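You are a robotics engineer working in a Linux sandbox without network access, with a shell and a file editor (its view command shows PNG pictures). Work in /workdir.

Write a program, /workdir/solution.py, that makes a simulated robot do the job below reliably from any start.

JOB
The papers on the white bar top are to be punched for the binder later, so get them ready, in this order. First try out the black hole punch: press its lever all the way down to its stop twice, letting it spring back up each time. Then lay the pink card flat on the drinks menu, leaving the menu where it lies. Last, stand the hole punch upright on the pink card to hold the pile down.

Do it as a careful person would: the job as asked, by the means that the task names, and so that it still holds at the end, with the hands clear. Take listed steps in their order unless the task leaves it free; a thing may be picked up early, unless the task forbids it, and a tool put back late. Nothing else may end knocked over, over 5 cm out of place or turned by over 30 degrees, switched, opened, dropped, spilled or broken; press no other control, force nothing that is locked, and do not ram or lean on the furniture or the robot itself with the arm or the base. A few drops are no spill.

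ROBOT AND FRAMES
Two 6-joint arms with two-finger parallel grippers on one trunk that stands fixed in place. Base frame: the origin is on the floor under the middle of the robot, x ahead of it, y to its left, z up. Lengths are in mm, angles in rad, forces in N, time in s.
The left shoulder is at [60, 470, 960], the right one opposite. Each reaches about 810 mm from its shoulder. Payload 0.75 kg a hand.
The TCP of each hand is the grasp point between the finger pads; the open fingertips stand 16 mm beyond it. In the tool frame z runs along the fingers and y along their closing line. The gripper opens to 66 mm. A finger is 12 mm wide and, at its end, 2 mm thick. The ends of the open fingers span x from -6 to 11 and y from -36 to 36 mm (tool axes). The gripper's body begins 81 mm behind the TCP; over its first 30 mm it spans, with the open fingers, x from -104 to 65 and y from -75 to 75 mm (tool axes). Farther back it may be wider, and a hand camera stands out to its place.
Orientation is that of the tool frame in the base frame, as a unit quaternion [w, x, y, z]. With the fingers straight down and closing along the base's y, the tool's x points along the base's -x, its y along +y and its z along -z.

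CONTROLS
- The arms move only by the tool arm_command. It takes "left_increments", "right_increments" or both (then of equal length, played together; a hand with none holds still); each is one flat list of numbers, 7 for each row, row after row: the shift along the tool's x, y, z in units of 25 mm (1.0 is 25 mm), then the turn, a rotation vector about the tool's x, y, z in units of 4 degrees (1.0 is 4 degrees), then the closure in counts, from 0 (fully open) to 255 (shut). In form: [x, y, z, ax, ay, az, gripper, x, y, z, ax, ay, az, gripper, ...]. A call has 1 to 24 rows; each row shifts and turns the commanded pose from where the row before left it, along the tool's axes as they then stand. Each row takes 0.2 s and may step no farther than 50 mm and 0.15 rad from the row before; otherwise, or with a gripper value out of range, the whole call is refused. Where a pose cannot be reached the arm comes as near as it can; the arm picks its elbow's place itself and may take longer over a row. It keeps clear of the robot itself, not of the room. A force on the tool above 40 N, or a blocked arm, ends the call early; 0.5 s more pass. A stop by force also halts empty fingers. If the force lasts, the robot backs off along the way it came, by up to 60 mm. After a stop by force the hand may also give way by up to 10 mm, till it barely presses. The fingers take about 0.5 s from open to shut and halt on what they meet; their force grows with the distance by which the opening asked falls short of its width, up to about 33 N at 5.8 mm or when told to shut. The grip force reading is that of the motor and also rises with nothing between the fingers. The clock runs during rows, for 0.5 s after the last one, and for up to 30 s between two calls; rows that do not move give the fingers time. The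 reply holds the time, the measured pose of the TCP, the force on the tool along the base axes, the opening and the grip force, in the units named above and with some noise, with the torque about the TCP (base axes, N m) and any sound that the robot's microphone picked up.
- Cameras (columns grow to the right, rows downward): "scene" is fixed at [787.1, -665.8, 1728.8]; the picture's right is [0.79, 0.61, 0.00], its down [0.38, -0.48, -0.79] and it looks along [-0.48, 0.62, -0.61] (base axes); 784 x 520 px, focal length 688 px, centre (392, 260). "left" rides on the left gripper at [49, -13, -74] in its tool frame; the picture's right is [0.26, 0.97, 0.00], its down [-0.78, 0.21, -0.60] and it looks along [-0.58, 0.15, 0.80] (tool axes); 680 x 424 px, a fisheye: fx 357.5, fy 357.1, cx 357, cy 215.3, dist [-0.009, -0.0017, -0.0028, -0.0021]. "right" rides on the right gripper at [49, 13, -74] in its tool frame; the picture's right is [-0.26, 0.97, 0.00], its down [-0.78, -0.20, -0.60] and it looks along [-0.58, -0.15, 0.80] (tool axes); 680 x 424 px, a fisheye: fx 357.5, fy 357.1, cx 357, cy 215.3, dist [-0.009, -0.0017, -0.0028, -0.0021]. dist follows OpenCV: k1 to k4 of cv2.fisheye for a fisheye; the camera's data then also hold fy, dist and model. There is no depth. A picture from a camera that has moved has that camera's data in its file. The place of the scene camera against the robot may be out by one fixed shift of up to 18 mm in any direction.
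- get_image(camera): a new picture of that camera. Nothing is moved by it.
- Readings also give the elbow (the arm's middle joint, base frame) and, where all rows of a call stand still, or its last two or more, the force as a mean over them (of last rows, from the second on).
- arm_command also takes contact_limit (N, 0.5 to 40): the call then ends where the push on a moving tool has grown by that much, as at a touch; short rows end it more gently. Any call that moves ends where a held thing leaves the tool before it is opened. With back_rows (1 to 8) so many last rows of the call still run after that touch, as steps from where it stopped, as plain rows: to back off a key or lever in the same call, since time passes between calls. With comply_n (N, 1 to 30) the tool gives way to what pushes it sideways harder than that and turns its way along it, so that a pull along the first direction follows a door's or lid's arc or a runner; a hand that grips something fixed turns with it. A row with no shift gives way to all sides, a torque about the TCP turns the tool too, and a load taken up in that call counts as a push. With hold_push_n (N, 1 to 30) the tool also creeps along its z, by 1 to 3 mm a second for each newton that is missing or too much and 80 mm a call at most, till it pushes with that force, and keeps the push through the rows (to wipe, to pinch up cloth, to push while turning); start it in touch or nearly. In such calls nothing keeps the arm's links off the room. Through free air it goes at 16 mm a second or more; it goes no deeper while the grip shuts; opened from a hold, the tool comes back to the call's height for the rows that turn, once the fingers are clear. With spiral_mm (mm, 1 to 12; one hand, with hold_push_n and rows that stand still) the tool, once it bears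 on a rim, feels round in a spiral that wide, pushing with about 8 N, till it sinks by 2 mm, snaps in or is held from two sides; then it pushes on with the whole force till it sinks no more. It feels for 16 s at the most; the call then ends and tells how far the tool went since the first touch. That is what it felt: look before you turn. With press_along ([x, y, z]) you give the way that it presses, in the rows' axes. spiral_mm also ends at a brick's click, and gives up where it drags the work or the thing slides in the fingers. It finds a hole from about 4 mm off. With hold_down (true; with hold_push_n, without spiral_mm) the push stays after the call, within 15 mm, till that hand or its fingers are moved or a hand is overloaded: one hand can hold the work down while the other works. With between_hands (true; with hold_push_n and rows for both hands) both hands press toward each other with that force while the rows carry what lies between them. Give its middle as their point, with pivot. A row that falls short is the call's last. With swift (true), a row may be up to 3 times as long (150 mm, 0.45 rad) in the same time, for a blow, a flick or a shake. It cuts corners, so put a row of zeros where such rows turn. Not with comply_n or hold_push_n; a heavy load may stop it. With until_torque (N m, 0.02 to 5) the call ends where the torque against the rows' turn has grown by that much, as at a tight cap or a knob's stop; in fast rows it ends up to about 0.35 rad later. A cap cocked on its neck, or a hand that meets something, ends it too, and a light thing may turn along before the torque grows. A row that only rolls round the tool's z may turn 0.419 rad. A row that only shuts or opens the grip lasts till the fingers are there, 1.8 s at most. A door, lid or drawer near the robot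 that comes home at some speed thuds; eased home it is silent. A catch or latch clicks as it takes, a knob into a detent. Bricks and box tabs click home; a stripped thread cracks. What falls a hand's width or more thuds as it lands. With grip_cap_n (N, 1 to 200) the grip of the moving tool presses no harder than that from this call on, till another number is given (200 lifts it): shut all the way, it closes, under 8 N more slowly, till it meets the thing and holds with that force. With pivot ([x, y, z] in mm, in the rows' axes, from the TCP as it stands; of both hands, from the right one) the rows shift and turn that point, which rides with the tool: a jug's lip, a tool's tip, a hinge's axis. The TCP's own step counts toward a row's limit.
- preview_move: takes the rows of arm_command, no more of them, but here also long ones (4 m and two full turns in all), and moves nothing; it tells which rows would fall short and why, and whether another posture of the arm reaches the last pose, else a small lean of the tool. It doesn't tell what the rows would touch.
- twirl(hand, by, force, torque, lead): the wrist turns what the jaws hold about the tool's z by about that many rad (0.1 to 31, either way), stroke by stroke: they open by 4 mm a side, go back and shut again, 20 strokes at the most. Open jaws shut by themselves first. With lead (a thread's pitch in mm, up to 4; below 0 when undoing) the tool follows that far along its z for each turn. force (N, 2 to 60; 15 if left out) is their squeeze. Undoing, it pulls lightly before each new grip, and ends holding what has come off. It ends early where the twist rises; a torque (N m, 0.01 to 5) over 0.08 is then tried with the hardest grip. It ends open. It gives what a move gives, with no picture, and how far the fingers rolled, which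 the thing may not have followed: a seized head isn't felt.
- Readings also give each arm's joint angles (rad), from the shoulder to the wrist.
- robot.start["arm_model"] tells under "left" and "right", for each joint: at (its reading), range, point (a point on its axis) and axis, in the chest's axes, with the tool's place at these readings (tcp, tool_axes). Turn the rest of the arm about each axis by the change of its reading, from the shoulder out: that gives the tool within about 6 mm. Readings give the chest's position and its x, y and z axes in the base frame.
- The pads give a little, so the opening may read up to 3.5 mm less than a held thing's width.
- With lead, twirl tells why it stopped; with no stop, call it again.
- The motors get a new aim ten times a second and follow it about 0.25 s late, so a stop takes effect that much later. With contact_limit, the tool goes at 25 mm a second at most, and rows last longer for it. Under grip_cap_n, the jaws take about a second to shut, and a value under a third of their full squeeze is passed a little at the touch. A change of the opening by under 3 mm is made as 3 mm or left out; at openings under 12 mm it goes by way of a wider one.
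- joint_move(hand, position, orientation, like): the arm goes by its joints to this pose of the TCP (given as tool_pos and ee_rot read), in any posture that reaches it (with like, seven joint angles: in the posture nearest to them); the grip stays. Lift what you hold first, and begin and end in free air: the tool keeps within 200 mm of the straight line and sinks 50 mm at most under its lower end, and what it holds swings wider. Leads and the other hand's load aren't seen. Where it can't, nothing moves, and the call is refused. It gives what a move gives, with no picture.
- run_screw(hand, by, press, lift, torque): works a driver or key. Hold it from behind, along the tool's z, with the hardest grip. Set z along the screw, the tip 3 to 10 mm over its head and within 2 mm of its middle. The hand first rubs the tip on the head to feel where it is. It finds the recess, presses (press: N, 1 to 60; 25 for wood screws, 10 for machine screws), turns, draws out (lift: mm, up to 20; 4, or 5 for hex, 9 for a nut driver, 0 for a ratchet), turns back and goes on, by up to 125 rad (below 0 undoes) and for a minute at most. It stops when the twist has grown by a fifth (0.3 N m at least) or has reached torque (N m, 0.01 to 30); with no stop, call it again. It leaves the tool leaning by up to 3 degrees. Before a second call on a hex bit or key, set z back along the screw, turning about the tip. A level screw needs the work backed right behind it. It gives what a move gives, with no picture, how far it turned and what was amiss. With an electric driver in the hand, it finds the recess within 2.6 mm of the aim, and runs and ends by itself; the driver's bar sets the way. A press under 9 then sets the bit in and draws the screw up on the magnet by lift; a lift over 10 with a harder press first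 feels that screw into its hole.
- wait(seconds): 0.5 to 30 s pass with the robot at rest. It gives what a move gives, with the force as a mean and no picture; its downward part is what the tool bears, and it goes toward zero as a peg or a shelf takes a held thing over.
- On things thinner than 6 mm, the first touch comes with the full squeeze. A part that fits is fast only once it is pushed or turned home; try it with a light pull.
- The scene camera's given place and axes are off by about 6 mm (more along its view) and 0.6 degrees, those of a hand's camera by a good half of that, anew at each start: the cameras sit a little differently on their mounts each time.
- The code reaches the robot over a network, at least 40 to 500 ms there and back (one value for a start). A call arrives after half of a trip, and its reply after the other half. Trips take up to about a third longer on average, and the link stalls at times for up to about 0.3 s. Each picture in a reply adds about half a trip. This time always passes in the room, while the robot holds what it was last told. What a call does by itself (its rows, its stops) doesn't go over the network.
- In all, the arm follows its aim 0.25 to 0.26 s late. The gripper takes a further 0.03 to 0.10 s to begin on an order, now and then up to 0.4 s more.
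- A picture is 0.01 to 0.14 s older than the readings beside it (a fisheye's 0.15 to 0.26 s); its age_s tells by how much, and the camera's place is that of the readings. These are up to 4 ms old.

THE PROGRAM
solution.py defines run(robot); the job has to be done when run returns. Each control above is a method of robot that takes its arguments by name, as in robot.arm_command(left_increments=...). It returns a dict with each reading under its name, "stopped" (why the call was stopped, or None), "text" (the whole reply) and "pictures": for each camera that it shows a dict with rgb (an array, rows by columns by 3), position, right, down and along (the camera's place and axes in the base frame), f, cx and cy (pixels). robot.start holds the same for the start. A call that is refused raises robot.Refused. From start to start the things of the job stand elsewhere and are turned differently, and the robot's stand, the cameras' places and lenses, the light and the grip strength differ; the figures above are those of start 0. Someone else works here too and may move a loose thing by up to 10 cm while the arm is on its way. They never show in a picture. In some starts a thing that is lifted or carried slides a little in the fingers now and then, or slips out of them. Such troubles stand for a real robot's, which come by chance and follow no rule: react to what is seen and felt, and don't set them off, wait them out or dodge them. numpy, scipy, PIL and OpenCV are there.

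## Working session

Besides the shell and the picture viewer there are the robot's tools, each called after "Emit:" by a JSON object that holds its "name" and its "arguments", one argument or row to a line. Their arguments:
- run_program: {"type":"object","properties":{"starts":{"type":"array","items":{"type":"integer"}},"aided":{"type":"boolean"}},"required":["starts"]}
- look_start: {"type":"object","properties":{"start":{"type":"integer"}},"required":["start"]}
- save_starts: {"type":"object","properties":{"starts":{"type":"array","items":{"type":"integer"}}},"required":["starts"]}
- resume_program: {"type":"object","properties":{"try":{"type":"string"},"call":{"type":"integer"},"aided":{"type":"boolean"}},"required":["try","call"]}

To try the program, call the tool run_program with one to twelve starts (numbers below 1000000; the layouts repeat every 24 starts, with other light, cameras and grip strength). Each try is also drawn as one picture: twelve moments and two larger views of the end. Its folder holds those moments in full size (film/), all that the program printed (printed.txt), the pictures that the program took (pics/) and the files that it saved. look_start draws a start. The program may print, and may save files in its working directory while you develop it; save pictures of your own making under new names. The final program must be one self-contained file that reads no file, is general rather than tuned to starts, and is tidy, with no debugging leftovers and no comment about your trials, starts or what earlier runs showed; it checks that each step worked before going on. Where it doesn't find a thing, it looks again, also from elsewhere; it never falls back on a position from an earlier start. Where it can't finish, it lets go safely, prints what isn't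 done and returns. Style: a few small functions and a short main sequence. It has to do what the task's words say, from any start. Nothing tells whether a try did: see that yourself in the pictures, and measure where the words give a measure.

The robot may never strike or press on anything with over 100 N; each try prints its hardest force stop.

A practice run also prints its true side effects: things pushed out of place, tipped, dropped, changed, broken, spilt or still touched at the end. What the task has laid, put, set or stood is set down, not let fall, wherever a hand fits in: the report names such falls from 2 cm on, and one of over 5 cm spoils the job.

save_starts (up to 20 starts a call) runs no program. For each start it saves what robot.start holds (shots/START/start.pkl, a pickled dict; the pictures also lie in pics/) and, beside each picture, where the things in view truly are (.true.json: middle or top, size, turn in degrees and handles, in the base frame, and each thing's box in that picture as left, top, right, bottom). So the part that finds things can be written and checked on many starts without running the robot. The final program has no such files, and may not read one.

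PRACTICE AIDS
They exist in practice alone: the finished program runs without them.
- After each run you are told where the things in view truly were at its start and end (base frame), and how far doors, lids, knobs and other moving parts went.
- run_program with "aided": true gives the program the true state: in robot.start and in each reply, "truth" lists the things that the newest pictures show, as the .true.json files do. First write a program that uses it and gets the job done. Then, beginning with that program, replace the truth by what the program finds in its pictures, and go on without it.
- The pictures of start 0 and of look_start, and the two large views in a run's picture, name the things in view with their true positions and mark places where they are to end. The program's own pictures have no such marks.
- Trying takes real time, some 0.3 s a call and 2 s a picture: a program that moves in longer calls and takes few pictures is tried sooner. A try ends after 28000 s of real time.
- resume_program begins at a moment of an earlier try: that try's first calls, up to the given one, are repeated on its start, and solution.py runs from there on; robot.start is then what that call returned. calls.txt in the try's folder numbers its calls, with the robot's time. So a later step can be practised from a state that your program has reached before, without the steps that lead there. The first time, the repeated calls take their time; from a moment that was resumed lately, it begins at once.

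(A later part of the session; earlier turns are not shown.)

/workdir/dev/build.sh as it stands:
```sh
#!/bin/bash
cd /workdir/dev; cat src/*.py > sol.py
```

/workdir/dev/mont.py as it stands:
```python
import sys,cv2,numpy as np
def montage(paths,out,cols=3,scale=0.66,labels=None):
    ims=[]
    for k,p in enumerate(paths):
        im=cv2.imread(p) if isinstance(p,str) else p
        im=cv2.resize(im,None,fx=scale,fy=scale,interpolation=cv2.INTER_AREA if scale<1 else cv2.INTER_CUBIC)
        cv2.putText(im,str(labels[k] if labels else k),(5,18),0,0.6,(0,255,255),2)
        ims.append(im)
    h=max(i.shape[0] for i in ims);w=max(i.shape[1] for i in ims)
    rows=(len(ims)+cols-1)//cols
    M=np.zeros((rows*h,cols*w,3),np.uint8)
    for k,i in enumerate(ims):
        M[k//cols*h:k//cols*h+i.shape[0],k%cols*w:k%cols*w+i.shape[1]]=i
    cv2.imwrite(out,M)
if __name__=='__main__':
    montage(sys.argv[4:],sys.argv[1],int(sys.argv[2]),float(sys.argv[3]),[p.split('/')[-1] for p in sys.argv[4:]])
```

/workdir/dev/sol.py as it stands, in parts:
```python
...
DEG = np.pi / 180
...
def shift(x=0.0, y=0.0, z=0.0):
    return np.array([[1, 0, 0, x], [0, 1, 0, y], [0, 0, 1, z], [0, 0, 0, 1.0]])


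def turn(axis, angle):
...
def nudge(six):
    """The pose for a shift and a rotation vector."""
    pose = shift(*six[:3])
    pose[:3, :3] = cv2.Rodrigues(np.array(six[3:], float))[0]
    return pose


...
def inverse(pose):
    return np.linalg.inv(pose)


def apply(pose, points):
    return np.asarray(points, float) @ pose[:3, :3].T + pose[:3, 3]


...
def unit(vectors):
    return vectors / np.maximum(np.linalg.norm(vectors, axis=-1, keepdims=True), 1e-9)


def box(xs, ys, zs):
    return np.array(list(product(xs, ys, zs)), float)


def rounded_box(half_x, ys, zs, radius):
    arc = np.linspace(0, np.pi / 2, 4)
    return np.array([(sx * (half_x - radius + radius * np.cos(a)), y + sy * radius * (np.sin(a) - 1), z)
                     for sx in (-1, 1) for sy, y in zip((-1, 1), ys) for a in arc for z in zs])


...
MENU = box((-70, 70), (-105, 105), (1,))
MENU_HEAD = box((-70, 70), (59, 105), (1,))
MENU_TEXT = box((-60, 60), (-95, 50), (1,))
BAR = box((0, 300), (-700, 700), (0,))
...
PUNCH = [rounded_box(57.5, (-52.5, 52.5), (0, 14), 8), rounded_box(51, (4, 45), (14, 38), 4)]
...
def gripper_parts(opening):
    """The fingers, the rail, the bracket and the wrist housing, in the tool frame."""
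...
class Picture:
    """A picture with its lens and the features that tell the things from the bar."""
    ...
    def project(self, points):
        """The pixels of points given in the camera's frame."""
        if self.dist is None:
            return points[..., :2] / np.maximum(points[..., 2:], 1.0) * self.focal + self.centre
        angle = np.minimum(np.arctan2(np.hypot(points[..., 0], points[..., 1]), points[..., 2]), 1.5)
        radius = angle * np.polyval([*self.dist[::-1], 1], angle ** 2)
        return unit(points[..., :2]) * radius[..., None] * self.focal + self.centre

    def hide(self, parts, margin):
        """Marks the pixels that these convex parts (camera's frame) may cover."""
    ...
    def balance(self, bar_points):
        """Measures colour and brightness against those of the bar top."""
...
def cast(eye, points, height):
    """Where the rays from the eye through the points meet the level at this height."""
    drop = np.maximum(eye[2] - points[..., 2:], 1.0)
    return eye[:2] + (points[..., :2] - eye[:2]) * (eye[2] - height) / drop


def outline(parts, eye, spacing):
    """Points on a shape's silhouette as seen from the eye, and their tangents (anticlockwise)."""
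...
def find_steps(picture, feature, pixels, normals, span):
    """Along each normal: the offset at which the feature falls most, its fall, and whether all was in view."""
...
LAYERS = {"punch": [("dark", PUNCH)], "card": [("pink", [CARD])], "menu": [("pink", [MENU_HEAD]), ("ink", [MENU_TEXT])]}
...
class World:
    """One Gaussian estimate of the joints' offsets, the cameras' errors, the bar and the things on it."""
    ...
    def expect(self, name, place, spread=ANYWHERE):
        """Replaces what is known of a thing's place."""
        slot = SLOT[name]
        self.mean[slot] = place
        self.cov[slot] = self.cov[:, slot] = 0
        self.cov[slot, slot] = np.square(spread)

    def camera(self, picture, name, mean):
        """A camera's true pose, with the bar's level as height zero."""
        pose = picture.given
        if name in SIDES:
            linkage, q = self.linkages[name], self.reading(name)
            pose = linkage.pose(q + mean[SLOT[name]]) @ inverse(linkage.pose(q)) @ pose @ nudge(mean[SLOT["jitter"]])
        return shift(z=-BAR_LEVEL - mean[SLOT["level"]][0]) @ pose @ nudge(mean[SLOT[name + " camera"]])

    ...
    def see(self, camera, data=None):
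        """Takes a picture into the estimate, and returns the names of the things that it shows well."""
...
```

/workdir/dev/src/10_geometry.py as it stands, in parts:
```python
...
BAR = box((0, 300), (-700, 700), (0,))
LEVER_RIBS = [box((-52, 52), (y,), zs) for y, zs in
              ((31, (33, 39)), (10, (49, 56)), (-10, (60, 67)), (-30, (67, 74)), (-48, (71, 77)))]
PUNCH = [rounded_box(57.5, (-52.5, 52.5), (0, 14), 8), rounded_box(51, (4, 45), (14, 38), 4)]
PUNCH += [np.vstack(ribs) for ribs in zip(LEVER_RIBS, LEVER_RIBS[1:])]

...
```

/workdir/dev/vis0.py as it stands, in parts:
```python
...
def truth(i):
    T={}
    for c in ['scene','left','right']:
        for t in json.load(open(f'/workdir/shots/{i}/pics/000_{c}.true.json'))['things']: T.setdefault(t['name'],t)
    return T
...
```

View /tmp/m.png

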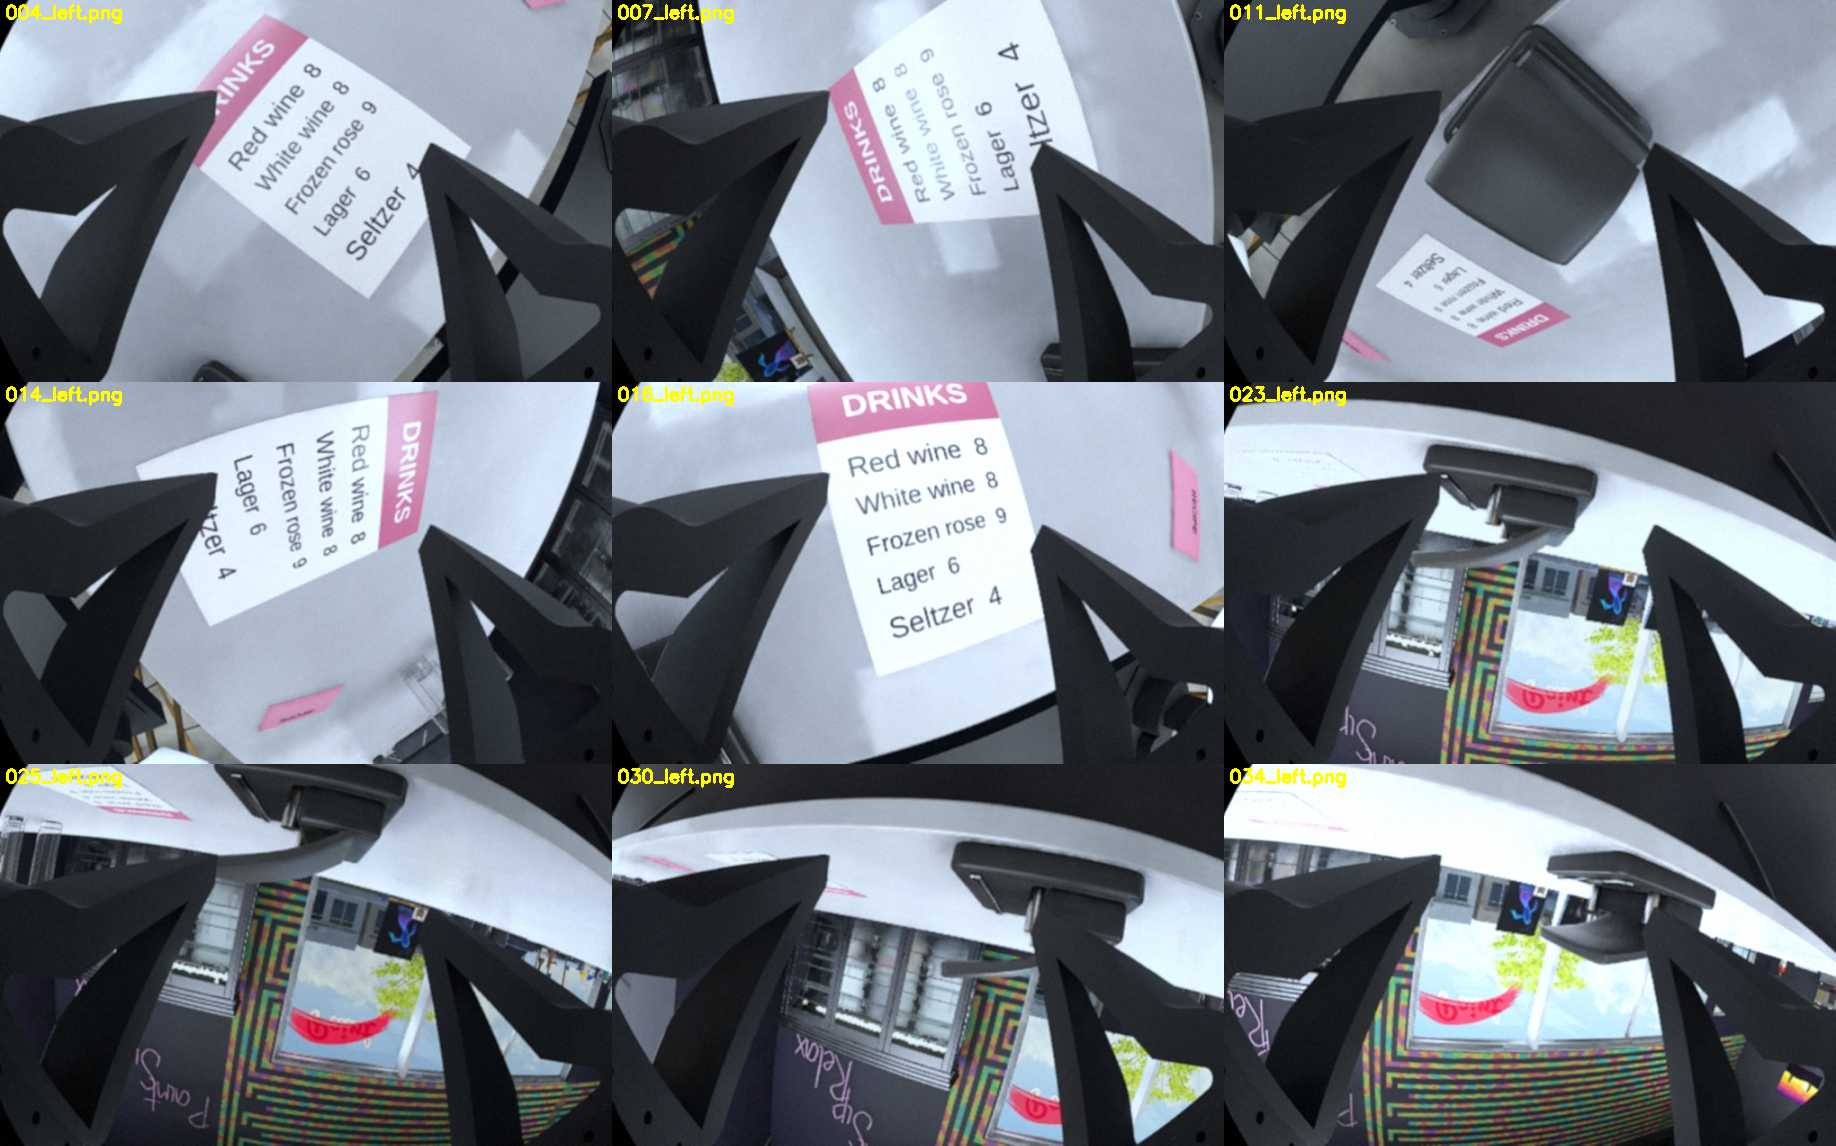

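```bash
cd /workdir/dev; cat > replay.py <<'EOF'
import pickle,types,numpy as np
NAMES={'punch':'hole punch','card':'booking card','menu':'laminated drinks menu'}
def shots(run):
    """yields (camera,data,readings,truth dict)"""
    import os
    p=f'/workdir/runs/{run}'
    out=[]
    if os.path.exists(p+'/log.pkl'):
        s,log=pickle.load(open(p+'/log.pkl','rb'))[:2];T={t['name']:t for t in s.get('truth',[])};rd=s
        for c in ('scene',): out.append((c,s['pictures'][c],s,dict(T)))
        for n,k,r in log:
            T.update({t['name']:t for t in r.get('truth',[])})
            if n=='get_image': out.append((k['camera'],r['pictures'][k['camera']],rd,dict(T)))
            elif 'left_joint angles' in r: rd=r
    else:
        from vis0 import truth
        s,rec=pickle.load(open(p+'/rec.pkl','rb'));T=truth(int(run.split('start')[1]))
        out.append(('scene',s['pictures']['scene'],s,T))
        for r in rec: out.append((r['hand'],r['pictures'][r['hand']],r['state'],T))
    return s,out
def place(T,n):
    t=T[NAMES[n]];return np.array([*t['centre'][:2],np.radians(t['yaw'])])
EOF
cat > an5.py <<'EOF'
import sol
from sol import *
from replay import *
from mont import montage
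np.set_printoptions(suppress=True,linewidth=200,precision=1)
del sol.LAYERS['punch']
V=[]
for run in ('005_start8','005_start11','004_start6','004_start17'):
    s,S=shots(run);w=World(types.SimpleNamespace(start=s))
    w.expect('level',0,[.01]);w.expect('bar',[330,0,0],[1,1e-3,.001]);w.found|={'bar','card','menu'}
    for n in ('card','menu'): w.expect(n,place(S[0][3],n),[.3,.3,.4*DEG])
    for c,d,rd,T in S:
        w.readings=rd;w.quality={};print(run,c,w.see(c,d),w.quality,place(T,'punch'))
    print(w['left']/DEG,w['left camera'][:3],w['left camera'][3:]/DEG)
    for k,(c,d,rd,T) in enumerate(S):
        w.readings=rd;p=Picture(d);V.append((run,k,c,d,w.camera(p,c,w.mean),T,rd))
pickle.dump(V,open('/tmp/V.pkl','wb'))
EOF
python an5.py; python -c "
import json;print(json.dumps([t for t in json.load(open('/workdir/shots/11/pics/000_scene.true.json'))['things'] if 'punch' in t['name']]))"
```

```text
005_start8 scene {'card', 'menu'} {'bar': (119, 170)} [381.  288.   -1.5]
005_start8 left {'menu'} {'bar': (20, 22)} [381.  288.   -1.5]
005_start8 left set() {'menu': (34, 65)} [381.  288.   -1.5]
005_start8 left {'menu'} {'menu': (58, 63)} [381.  288.   -1.5]
005_start8 left {'card', 'menu'} {'bar': (62, 62)} [381.  288.   -1.5]
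005_start8 left {'card', 'menu'} {'bar': (25, 25)} [381.  288.   -1.5]
005_start8 left {'menu'} {'menu': (61, 86)} [381.  288.   -1.5]
005_start8 left {'menu'} {'menu': (62, 66)} [381.  288.   -1.5]
005_start8 left {'card', 'menu'} {'card': (54, 58), 'menu': (53, 63)} [381.  288.   -1.5]
005_start8 left set() {} [381.  288.   -1.5]
005_start8 left {'menu'} {'menu': (63, 72)} [381.  288.   -1.5]
005_start8 left set() {} [381.  288.   -1.5]
005_start8 left set() {} [381.  288.   -1.5]
005_start8 left set() {} [381.  288.   -1.5]
005_start8 left set() {'menu': (22, 39)} [381.  288.   -1.5]
[ 1.3 -0.2  0.2 -3.  -1.4 -1.4] [ 2.2  4.5 -1.1] [0.5 0.1 0.2]
005_start11 scene {'card', 'menu'} {'bar': (154, 175)} [389.  217.    0.1]
005_start11 left {'menu'} {'bar': (6, 40)} [389.  217.    0.1]
005_start11 left {'menu'} {'bar': (17, 19)} [389.  217.    0.1]
005_start11 left {'menu'} {'menu': (83, 94)} [389.  217.    0.1]
005_start11 left {'card', 'menu'} {'bar': (29, 50)} [389.  217.    0.1]
005_start11 left {'card', 'menu'} {'bar': (28, 40)} [389.  217.    0.1]
005_start11 left set() {} [389.  217.    0.1]
005_start11 left {'menu'} {'menu': (106, 112)} [389.  217.    0.1]
005_start11 left {'card'} {'card': (43, 49)} [389.  317.    0.1]
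005_start11 left set() {} [389.  317.    0.1]
005_start11 left set() {} [389.  317.    0.1]
005_start11 left set() {} [389.  317.    0.1]
005_start11 left set() {} [389.  317.    0.1]
005_start11 left set() {} [389.  317.    0.1]
005_start11 left {'menu'} {'menu': (39, 41)} [389.  317.    0.1]
[ 0.  -0.4  0.6  1.4 -2.8  1.5] [0.1 3.7 1.8] [0.  0.1 0.1]
004_start6 scene {'card', 'menu'} {'bar': (164, 175)} [505.  167.   -1.4]
004_start6 right {'card', 'menu'} {'bar': (12, 13)} [505.  167.   -1.4]
004_start6 right {'card', 'menu'} {'card': (25, 27), 'menu': (56, 64)} [505.  167.   -1.4]
004_start6 right {'card', 'menu'} {'bar': (29, 29)} [505.  167.   -1.4]
004_start6 right {'card', 'menu'} {'bar': (19, 35)} [505.  167.   -1.4]
004_start6 right {'card', 'menu'} {'bar': (114, 118)} [505.  167.   -1.4]
004_start6 right {'card', 'menu'} {'bar': (38, 38)} [505.  167.   -1.4]
004_start6 right {'card', 'menu'} {'bar': (39, 50)} [505.  167.   -1.4]
004_start6 right {'card', 'menu'} {'card': (30, 30), 'menu': (58, 72)} [505.  167.   -1.4]
004_start6 right {'card', 'menu'} {'bar': (33, 33)} [505.  167.   -1.4]
004_start6 right {'card', 'menu'} {'bar': (114, 125)} [505.  167.   -1.4]
004_start6 right {'card', 'menu'} {'bar': (18, 36)} [505.  167.   -1.4]
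004_start6 right {'card', 'menu'} {'card': (35, 35), 'menu': (85, 92)} [505.  167.   -1.4]
004_start6 left {'menu'} {'bar': (0, 10)} [505.  167.   -1.4]
004_start6 left {'card', 'menu'} {'bar': (50, 76)} [505.  167.   -1.4]
004_start6 left {'card', 'menu'} {'card': (33, 33), 'menu': (82, 88)} [505.  167.   -1.4]
004_start6 left {'menu'} {'bar': (23, 28)} [505.  167.   -1.4]
004_start6 left {'card', 'menu'} {'bar': (89, 103)} [505.  167.   -1.4]
004_start6 left {'menu'} {'bar': (39, 39)} [505.  167.   -1.4]
004_start6 left {'menu'} {'bar': (18, 24)} [505.  167.   -1.4]
004_start6 left {'menu'} {'bar': (31, 31)} [505.  167.   -1.4]
004_start6 left {'menu'} {'bar': (57, 58)} [505.  167.   -1.4]
004_start6 left {'card', 'menu'} {'bar': (39, 72)} [505.  167.   -1.4]
004_start6 left {'card', 'menu'} {'bar': (44, 46)} [505.  167.   -1.4]
004_start6 left {'card', 'menu'} {'bar': (106, 106)} [505.  167.   -1.4]
[-0.3 -0.2  0.4  1.4 -1.1 -0.7] [-0.7 -0.5 -3.6] [-0.3 -0.1 -0.1]
004_start17 scene {'card', 'menu'} {'card': (58, 58), 'menu': (100, 120)} [455.  130.    0.7]
004_start17 right {'card', 'menu'} {'bar': (0, 0)} [455.  130.    0.7]
004_start17 right {'card', 'menu'} {'bar': (0, 1)} [455.  130.    0.7]
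004_start17 right {'card', 'menu'} {'bar': (0, 0)} [455.  130.    0.7]
004_start17 right {'card', 'menu'} {'bar': (19, 19)} [455.  130.    0.7]
004_start17 right {'card', 'menu'} {'bar': (15, 16)} [455.  130.    0.7]
004_start17 right {'card', 'menu'} {'bar': (25, 37)} [455.  130.    0.7]
004_start17 right {'card', 'menu'} {'bar': (41, 56)} [455.  130.    0.7]
004_start17 right {'card', 'menu'} {'bar': (10, 11)} [455.  130.    0.7]
004_start17 right {'card', 'menu'} {'bar': (0, 2)} [455.  130.    0.7]
004_start17 right {'card', 'menu'} {'bar': (44, 44)} [455.  130.    0.7]
004_start17 right {'card', 'menu'} {'bar': (3, 4)} [455.  130.    0.7]
004_start17 right {'card', 'menu'} {'bar': (0, 0)} [455.  130.    0.7]
004_start17 left {'menu'} {'bar': (60, 61)} [455.  130.    0.7]
004_start17 left {'card', 'menu'} {'bar': (46, 49)} [455.  130.    0.7]
004_start17 left {'menu'} {'bar': (91, 91)} [455.  130.    0.7]
004_start17 left {'card', 'menu'} {'bar': (89, 89)} [455.  130.    0.7]
004_start17 left {'menu'} {'bar': (26, 26)} [455.  130.    0.7]
004_start17 left {'menu'} {'menu': (66, 86)} [455.  130.    0.7]
004_start17 left {'card', 'menu'} {'bar': (77, 81)} [455.  130.    0.7]
004_start17 left {'menu'} {'menu': (71, 79)} [455.  130.    0.7]
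004_start17 left set() {'bar': (21, 22)} [455.  130.    0.7]
004_start17 left set() {'menu': (21, 47)} [455.  130.    0.7]
004_start17 left {'menu'} {'bar': (18, 22)} [455.  130.    0.7]
004_start17 left {'card', 'menu'} {'bar': (5, 8)} [455.  130.    0.7]
[-0.3  0.1  0.1  1.1 -0.5  0.5] [0.2 0.7 1. ] [-0.  -0.1 -0.1]
[{"name": "hole punch lever", "centre": [390.0, 207.0, 1093.0], "handles": [[393.0, 180.0, 1107.0]], "moves": "turns", "axis": [0.99, 0.11, 0.0], "pivot": [386.0, 246.0, 1069.0], "now": -0.0, "shut_open": [0.0, 16.0], "box": [515, 266, 584, 332]}, {"name": "hole punch", "centre": [389.0, 217.0, 1054.0], "size": [115.0, 105.0, 38.0], "yaw": 6.0, "tilt": 0, "foot_top_z": [1035.0, 1073.0], "box": [505, 272, 593, 354]}]
```

```bash
cd /workdir/dev; cat > an6.py <<'EOF'
from sol import *
from replay import *
from mont import montage
np.set_printoptions(suppress=True,linewidth=200,precision=1)
V=pickle.load(open('/tmp/V.pkl','rb'));ims=[]
for run,k,c,d,E,T,rd in V:
    if (run,k) in [('005_start11',1),('005_start11',4),('005_start11',5),('005_start8',4),('005_start8',5),('005_start8',2),('005_start8',0),('005_start11',0)]:
        p=Picture(d);P=place(T,'menu');F=shift(P[0],P[1],1)@turn('z',P[2])
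        X,Y=np.meshgrid(np.arange(-90,90,.5),np.arange(125,-125,-.5));u=p.project(apply(inverse(E)@F,np.stack([X,Y,0*X],-1))).astype(np.float32)
        im=cv2.remap(d['rgb'],u[...,0],u[...,1],cv2.INTER_CUBIC)[...,::-1].copy()
        for x in (-70,70):
            for y in (-105,59,105): cv2.drawMarker(im,(int((x+90)*2),int((125-y)*2)),(0,160,0),0,12)
        ims.append(im)
montage(ims,'/tmp/m.png',4,1)
EOF
python an6.py
```

```text
(no output)
```

View /tmp/m.png

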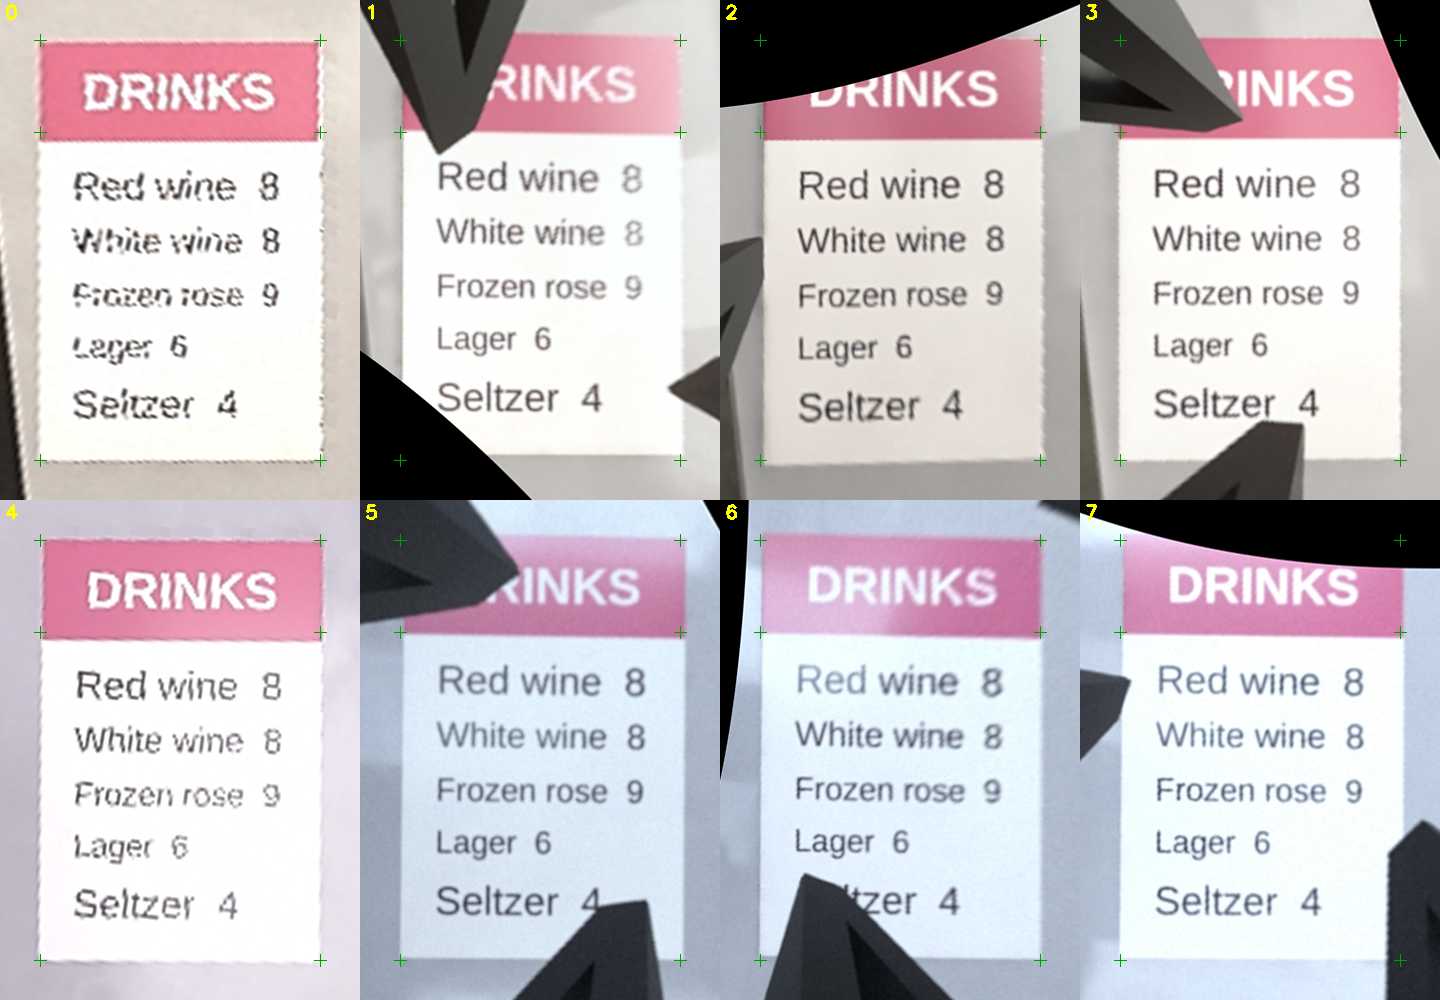

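```bash
cd /workdir/dev; sed -i 's/MENU_HEAD = box((-70, 70), (59, 105), (1,))/MENU_HEAD = box((-70, 70), (55.5, 105), (1,))/; s/MENU_TEXT = box((-60, 60), (-95, 50), (1,))/MENU_TEXT = box((-55, 52), (-88, 43), (1,))/' src/10_geometry.py; ./build.sh; python an5.py | grep -v "^00" ; python an6.py
cat > an7.py <<'EOF'
from sol import *
from replay import *
from mont import montage
import sys
np.set_printoptions(suppress=True,linewidth=200,precision=1)
V=pickle.load(open('/tmp/V.pkl','rb'))
def crop(v,parts=None,half=85,res=.3,gamma=.55,edges=False):
    run,k,c,d,E,T,rd=v;p=Picture(d);P=place(T,'punch');view=inverse(E)@shift(P[0],P[1])@turn('z',P[2]);eye=inverse(view)[:3,3]
    C=np.array([0,0,38.]);z=unit(C-eye);x=unit(np.cross(z,[0,0,1]));y=np.cross(z,x)
    g=np.arange(-half,half,res);X,Y=np.meshgrid(g,g[len(g)//8:-len(g)//8]);u=p.project(apply(view,C+X[...,None]*x+Y[...,None]*y)).astype(np.float32)
    im=cv2.remap(d['rgb'],u[...,0],u[...,1],cv2.INTER_CUBIC)[...,::-1];im=(255*(im/255.)**gamma).astype(np.uint8).copy()
    def pr(Q):
        r=Q-eye;r=eye+r*(np.linalg.norm(C-eye)/(r@z))[:,None]-C;return np.c_[(r@x+half)/res,(r@y+half)/res-len(g)//8]
    for part in parts or []:
        h=cv2.convexHull((pr(part)*16).astype(np.int32));cv2.polylines(im,[h],True,(0,255,0),1,cv2.LINE_AA,4)
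    return im,f'{run[9:]}:{k} {eye.round().astype(int)}'
if __name__=='__main__':
    sel=[('005_start11',k) for k in (3,6,7,8,9)]+[('005_start8',k) for k in (3,6,8,9,10,11,14)]
    o=[crop(v,PUNCH if len(sys.argv)>1 else None) for s in sel for v in V if v[:2]==s]
    montage([a for a,b in o],'/tmp/p.png',3,1,[b for a,b in o])
EOF
python an7.py 1
```

```text
[ 2.  -0.2  0.3 -4.  -1.7 -1.3] [ 0.5  1.6 -0.4] [0.2 0.3 0.3]
[ 0.1 -0.9  1.2  1.4 -3.1  1.8] [-1.3  3.4  3.9] [0.1 0.2 0.1]
[-0.3 -0.6  0.8  1.5 -1.2 -0.8] [ 0.3 -0.8 -0.9] [-0.3 -0.2 -0.1]
[-0.3 -0.   0.3  1.3 -0.6  0.6] [0.4 0.6 1.9] [ 0.  -0.1 -0.1]
```

View /tmp/p.png

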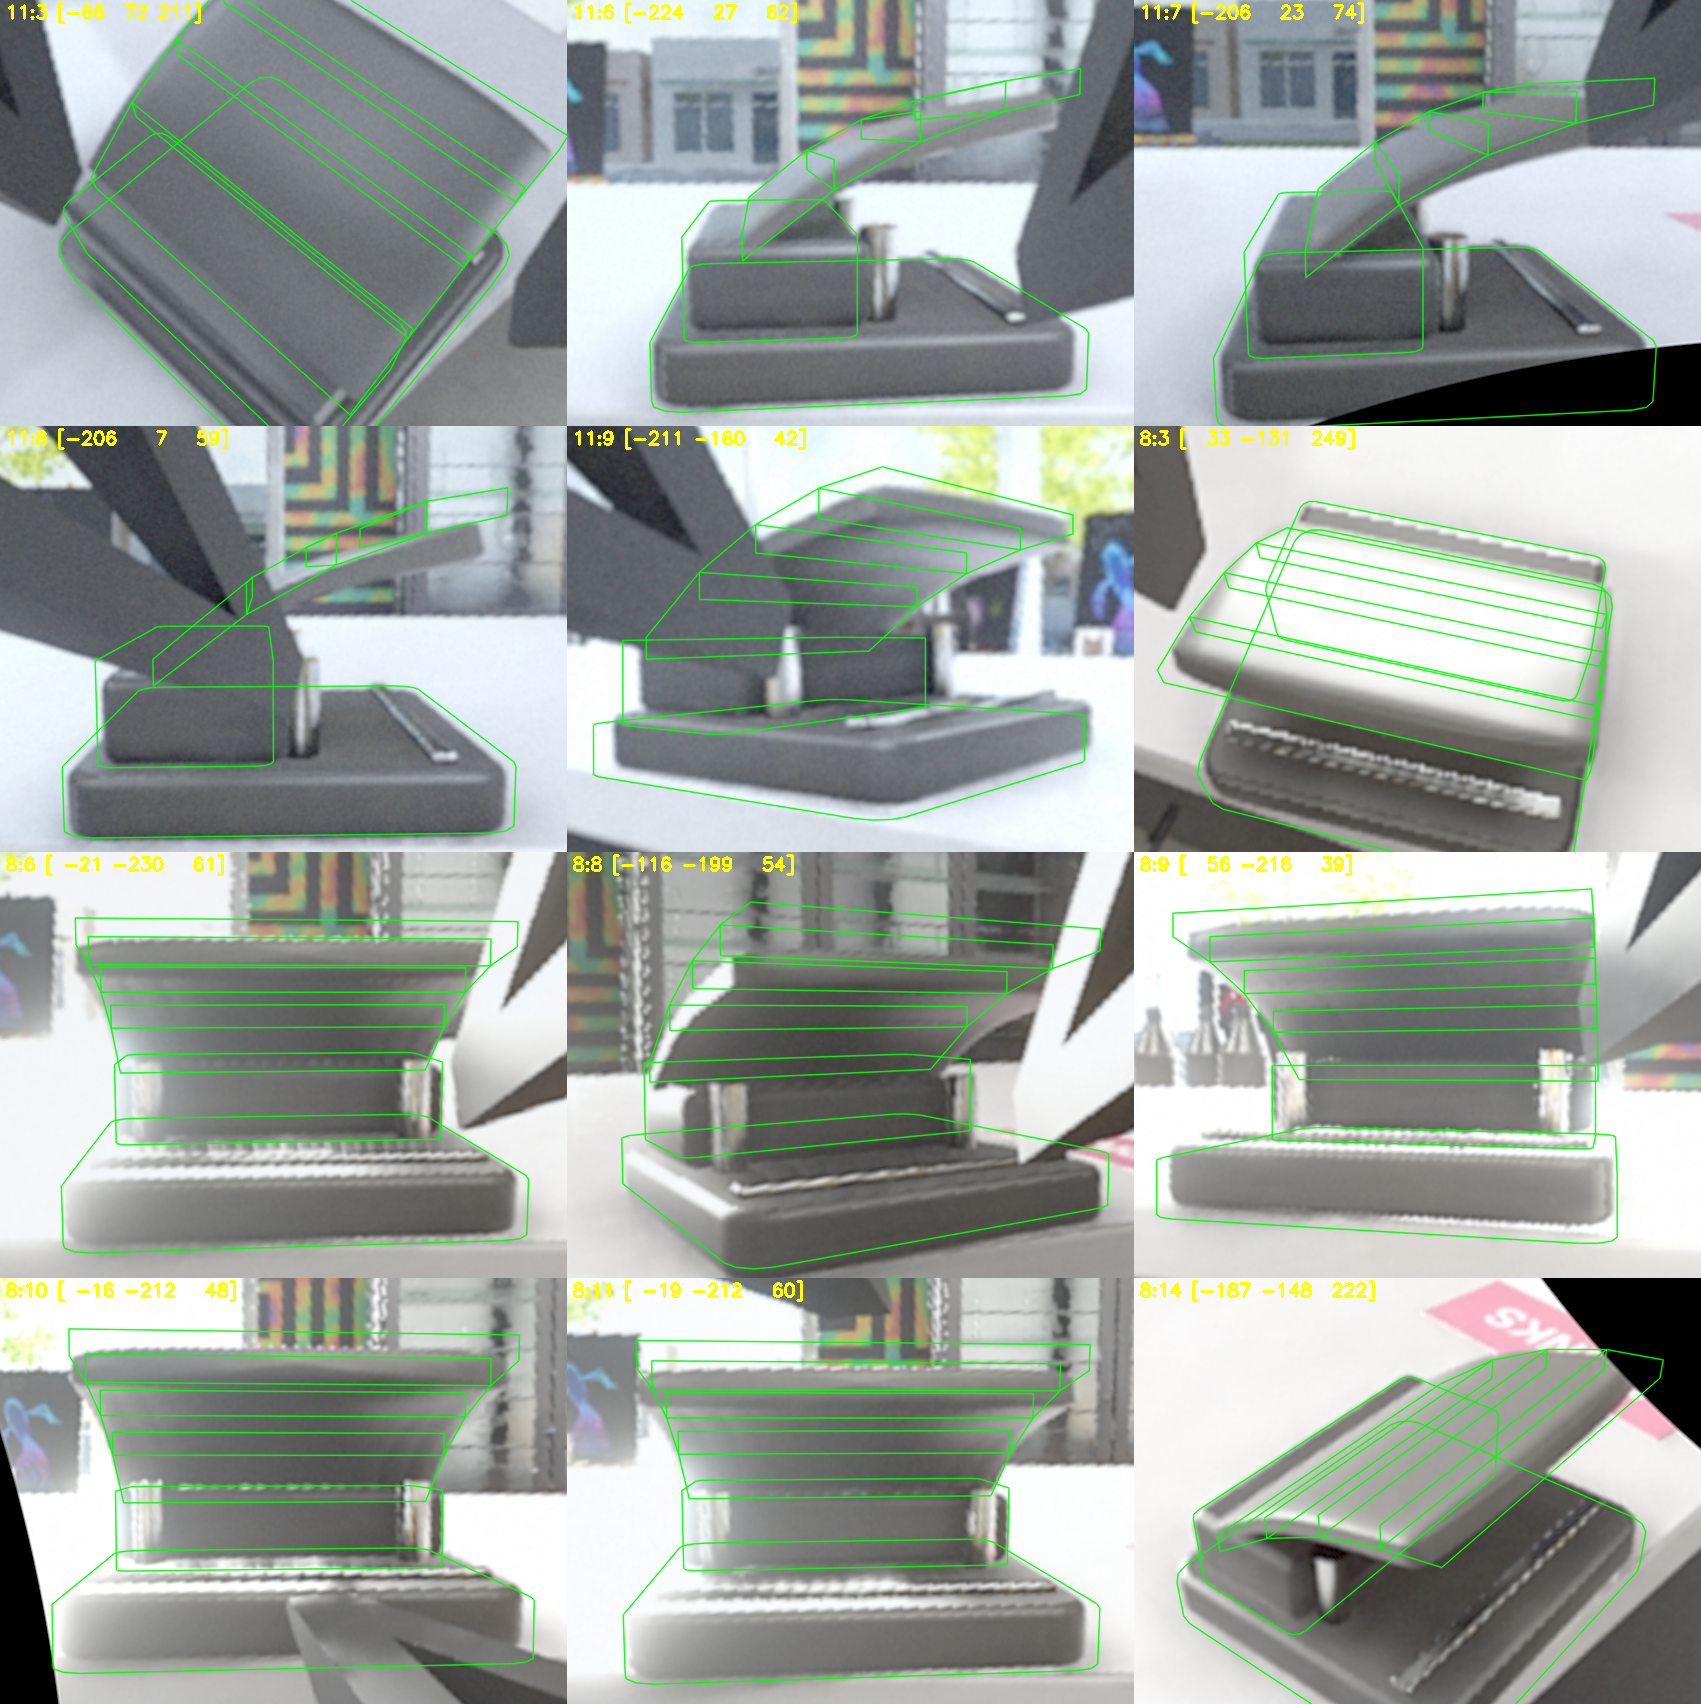

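```bash
cd /workdir/dev; cat > an8.py <<'EOF'
from an7 import *
ims=[]
for s,x0 in [(('005_start11',6),-52),(('005_start11',8),-52),(('005_start11',7),-52),(('005_start11',9),-52)]:
    v=[v for v in V if v[:2]==s][0];run,k,c,d,E,T,rd=v;p=Picture(d);P=place(T,'punch');view=inverse(E)@shift(P[0],P[1])@turn('z',P[2])
    r=.15;Y,Z=np.meshgrid(np.arange(-65,65,r),np.arange(85,-10,-r));u=p.project(apply(view,np.stack([0*Y+x0,Y,Z],-1))).astype(np.float32)
    im=cv2.remap(d['rgb'],u[...,0],u[...,1],cv2.INTER_CUBIC)[...,::-1];im=(255*(im/255.)**.6).astype(np.uint8).copy()
    for y in range(-60,61,10):
        for z in range(0,81,10): cv2.circle(im,(int((y+65)/r),int((85-z)/r)),2 if y and z else 3,(0,0,255) if y and z!=50 else (255,0,0),-1)
    ims.append(im)
montage(ims,'/tmp/p.png',2,1)
EOF
python an8.py
```

```text
(no output)
```

View /tmp/p.png

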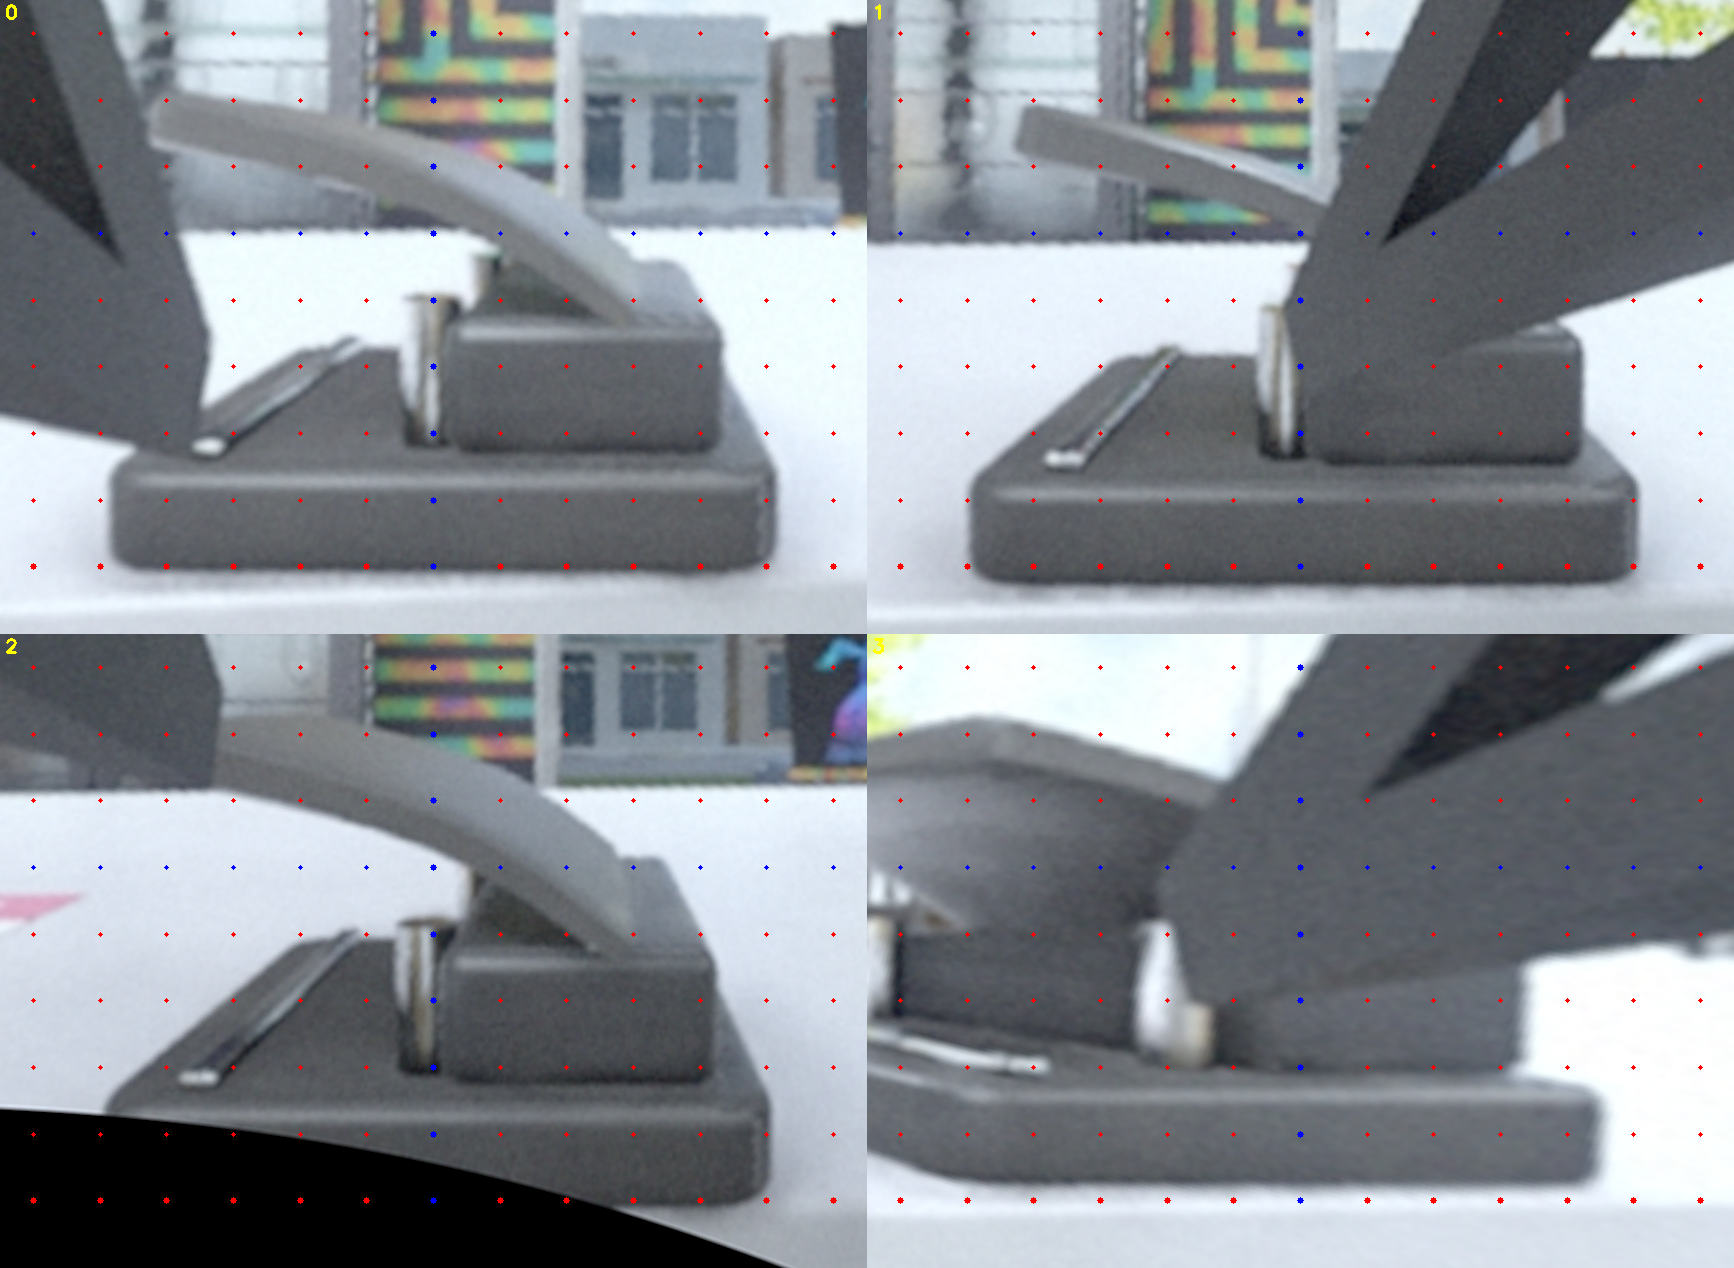

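```bash
cd /workdir/dev; cat > fitshape.py <<'EOF'
from an7 import *
from scipy.optimize import least_squares
names='bx by bh br kx k0 k1 kh lx tip z0 z1 z2 z3 z4 th'.split()
x0=np.array([55,50,15,5,48,2,42,37,51,-43,41,54,62,67,70.5,7.])
def model(x):
    bx,by,bh,br,kx,k0,k1,kh,lx,tip,z0,z1,z2,z3,z4,th=x
    ribs=[box((-lx,lx),(y,),(z-th,z)) for y,z in zip((30,10,-8,-26,tip),(z0,z1,z2,z3,z4))]
    return [rounded_box(bx,(-by,by),(1,bh),br),rounded_box(kx,(k0,k1),(bh,kh),3)]+[np.vstack(r) for r in zip(ribs,ribs[1:])]
D=[]
for run,k,c,d,E,T,rd in V:
    if c=='scene': continue
    p=Picture(d);P=place(T,'punch');F=shift(P[0],P[1])@turn('z',P[2]);view=inverse(E)@F;eye=inverse(view)[:3,3]
    if eye[2]<100 or np.linalg.norm(eye)>450: continue
    G=shift(*rd[c+'_tool_pos']);q=rd[c+'_ee_rot'];G[:3,:3]=Rotation.from_quat([*q[1:],q[0]]).as_matrix()
    p.hide([apply(inverse(p.given)@G,g) for g in gripper_parts(rd[c+'_width'])[:2]],10)
    if not p.balance(apply(inverse(E),box(np.arange(400,760,15),np.arange(-600,600,15),(0,)))): continue
    D.append((run,k,p,F,view,eye,E))
def measure(x,span):
    M=[]
    for j,(run,k,p,F,view,eye,E) in enumerate(D):
        vw=view@nudge(J[j]);pts,tan=outline(model(x),eye,6);px=p.project(apply(vw,pts));n=unit(p.project(apply(vw,pts+tan))-px)@[[0,1],[-1,0]]
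        off,st,cl=find_steps(p,'dark',px,n,span);g=cast(E[:3,3],apply(F,pts),0)
        ok=cl&(st>.3)&(g[:,0]>340)&(g[:,0]<900)
        M.append((px+n*off[:,None])[ok])
    return M
def res(x,j,jit,m):
    run,k,p,F,view,eye,E=D[j];vw=view@nudge(jit)
    H=[cv2.convexHull(p.project(apply(vw,np.linspace(q[:,None],q[None],5).reshape(-1,3))).astype(np.float32)) for q in x]
    return np.array([max(cv2.pointPolygonTest(h,tuple(a),True) for h in H) for a in m.astype(float)])
J=np.zeros((len(D),6));x=x0.copy()
for span in (9,6,4,3):
    M=measure(x,span);use=[j for j in range(len(D)) if len(M[j])>25];m=model(x)
    for j in use:
        S=np.array([1,1,.1]);J[j,:3]=least_squares(lambda t:np.r_[res(m,j,np.r_[t-10,0,0,0],M[j]),(t-10)/S],J[j,:3]+10,loss='cauchy',diff_step=.02,max_nfev=6).x-10
    def f(x):
        m=model(x-100);return np.concatenate([res(m,j,J[j],M[j]) for j in use]+[(x-100-x0)/2])
    r=least_squares(f,x+100,loss='cauchy',diff_step=.002,max_nfev=6);x=r.x-100
    print(span,len(use),dict(zip(names,x.round(1).tolist())),np.median(abs(r.fun)).round(2),(abs(r.fun)<1.5).mean().round(2),flush=True)
print(J[use,:3].T)
pickle.dump(model(x),open('/tmp/model.pkl','wb'))
EOF
time python fitshape.py
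```

```text
9 33 {'bx': 55.1, 'by': 50.2, 'bh': 15.4, 'br': 5.2, 'kx': 49.1, 'k0': 2.0, 'k1': 42.6, 'kh': 36.3, 'lx': 50.9, 'tip': -43.3, 'z0': 40.4, 'z1': 54.3, 'z2': 62.7, 'z3': 67.5, 'z4': 72.0, 'th': 9.9} 0.93 0.61
6 33 {'bx': 55.2, 'by': 50.5, 'bh': 15.4, 'br': 5.4, 'kx': 49.5, 'k0': 2.0, 'k1': 43.1, 'kh': 35.8, 'lx': 51.0, 'tip': -43.5, 'z0': 40.0, 'z1': 54.5, 'z2': 62.8, 'z3': 67.9, 'z4': 72.2, 'th': 10.1} 0.52 0.75
4 31 {'bx': 55.3, 'by': 50.7, 'bh': 15.4, 'br': 5.7, 'kx': 49.7, 'k0': 2.0, 'k1': 43.2, 'kh': 35.6, 'lx': 51.0, 'tip': -43.7, 'z0': 40.1, 'z1': 54.6, 'z2': 62.9, 'z3': 68.0, 'z4': 72.5, 'th': 10.4} 0.45 0.81
3 30 {'bx': 55.4, 'by': 50.9, 'bh': 15.4, 'br': 5.8, 'kx': 50.0, 'k0': 2.0, 'k1': 43.3, 'kh': 35.5, 'lx': 51.1, 'tip': -43.7, 'z0': 40.1, 'z1': 54.6, 'z2': 63.0, 'z3': 68.1, 'z4': 72.7, 'th': 10.7} 0.42 0.86
[[ 2.5  2.5  1.6 -0.6  3.8  4.1  3.8  1.9  1.4 -1.8 -1.2  2.5 -2.3 -1.9 -1.6  0.2  2.4  3.6  0.9 -2.4  3.7 -2.6  2.1 -1.5 -2.7 -2.   3.2 -1.5  2.9  0.3]
 [ 0.6  1.3  3.2  0.6 -7.1 -0.1  0.  -1.4  0.2 -2.3 -0.9 -0.1  0.6 -7.6 -1.9 -1.1 -1.1 -3.8 -0.3  1.5 -1.5 -3.3  2.1  0.2 -3.9  1.1  0.9  1.8  0.7 -0.2]
 [-0.  -0.   0.   3.2  0.  -0.  -0.  -0.   0.   4.2  0.   0.   0.   7.5  0.   2.5 -0.   0.   0.   0.  10.6  0.   0.   3.9  0.   0.   0.   0.   0.   0. ]]
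real	0m32.122s
user	0m33.024s
sys	0m0.730s
```

```bash
cd /workdir/dev; python - <<'EOF'
import re
p='src/10_geometry.py';s=open(p).read()
a=s.index('LEVER_RIBS = ');b=s.index('PUNCH += ')
s=s[:a]+'''LEVER_RIBS = [box((-51, 51), (y,), (z - 8, z)) for y, z in ((30, 41), (10, 54.5), (-8, 62.5), (-26, 67.5), (-44, 71.5))]
PUNCH = [rounded_box(55.5, (-51, 51), (1, 15.5), 6), rounded_box(49.5, (2, 43), (15.5, 36), 3)]
'''+s[b:]
open(p,'w').write(s)
EOF
./build.sh; cat > an9.py <<'EOF'
from an7 import *
o=[]
for v in V:
    run,k,c,d,E,T,rd=v;p=Picture(d);P=place(T,'punch');view=inverse(E)@shift(P[0],P[1])@turn('z',P[2]);eye=inverse(view)[:3,3];u=p.project(apply(view,[0,0,38.]))
    if c!='scene' and eye[2]>100 and np.linalg.norm(eye)<450 and 50<u[0]<630 and 30<u[1]<300: o.append(crop(v,PUNCH,half=110,res=.65))
print(len(o));montage([a for a,b in o][:30],'/tmp/p.png',5,1,[b for a,b in o])
EOF
python an9.py
```

```text
33
```

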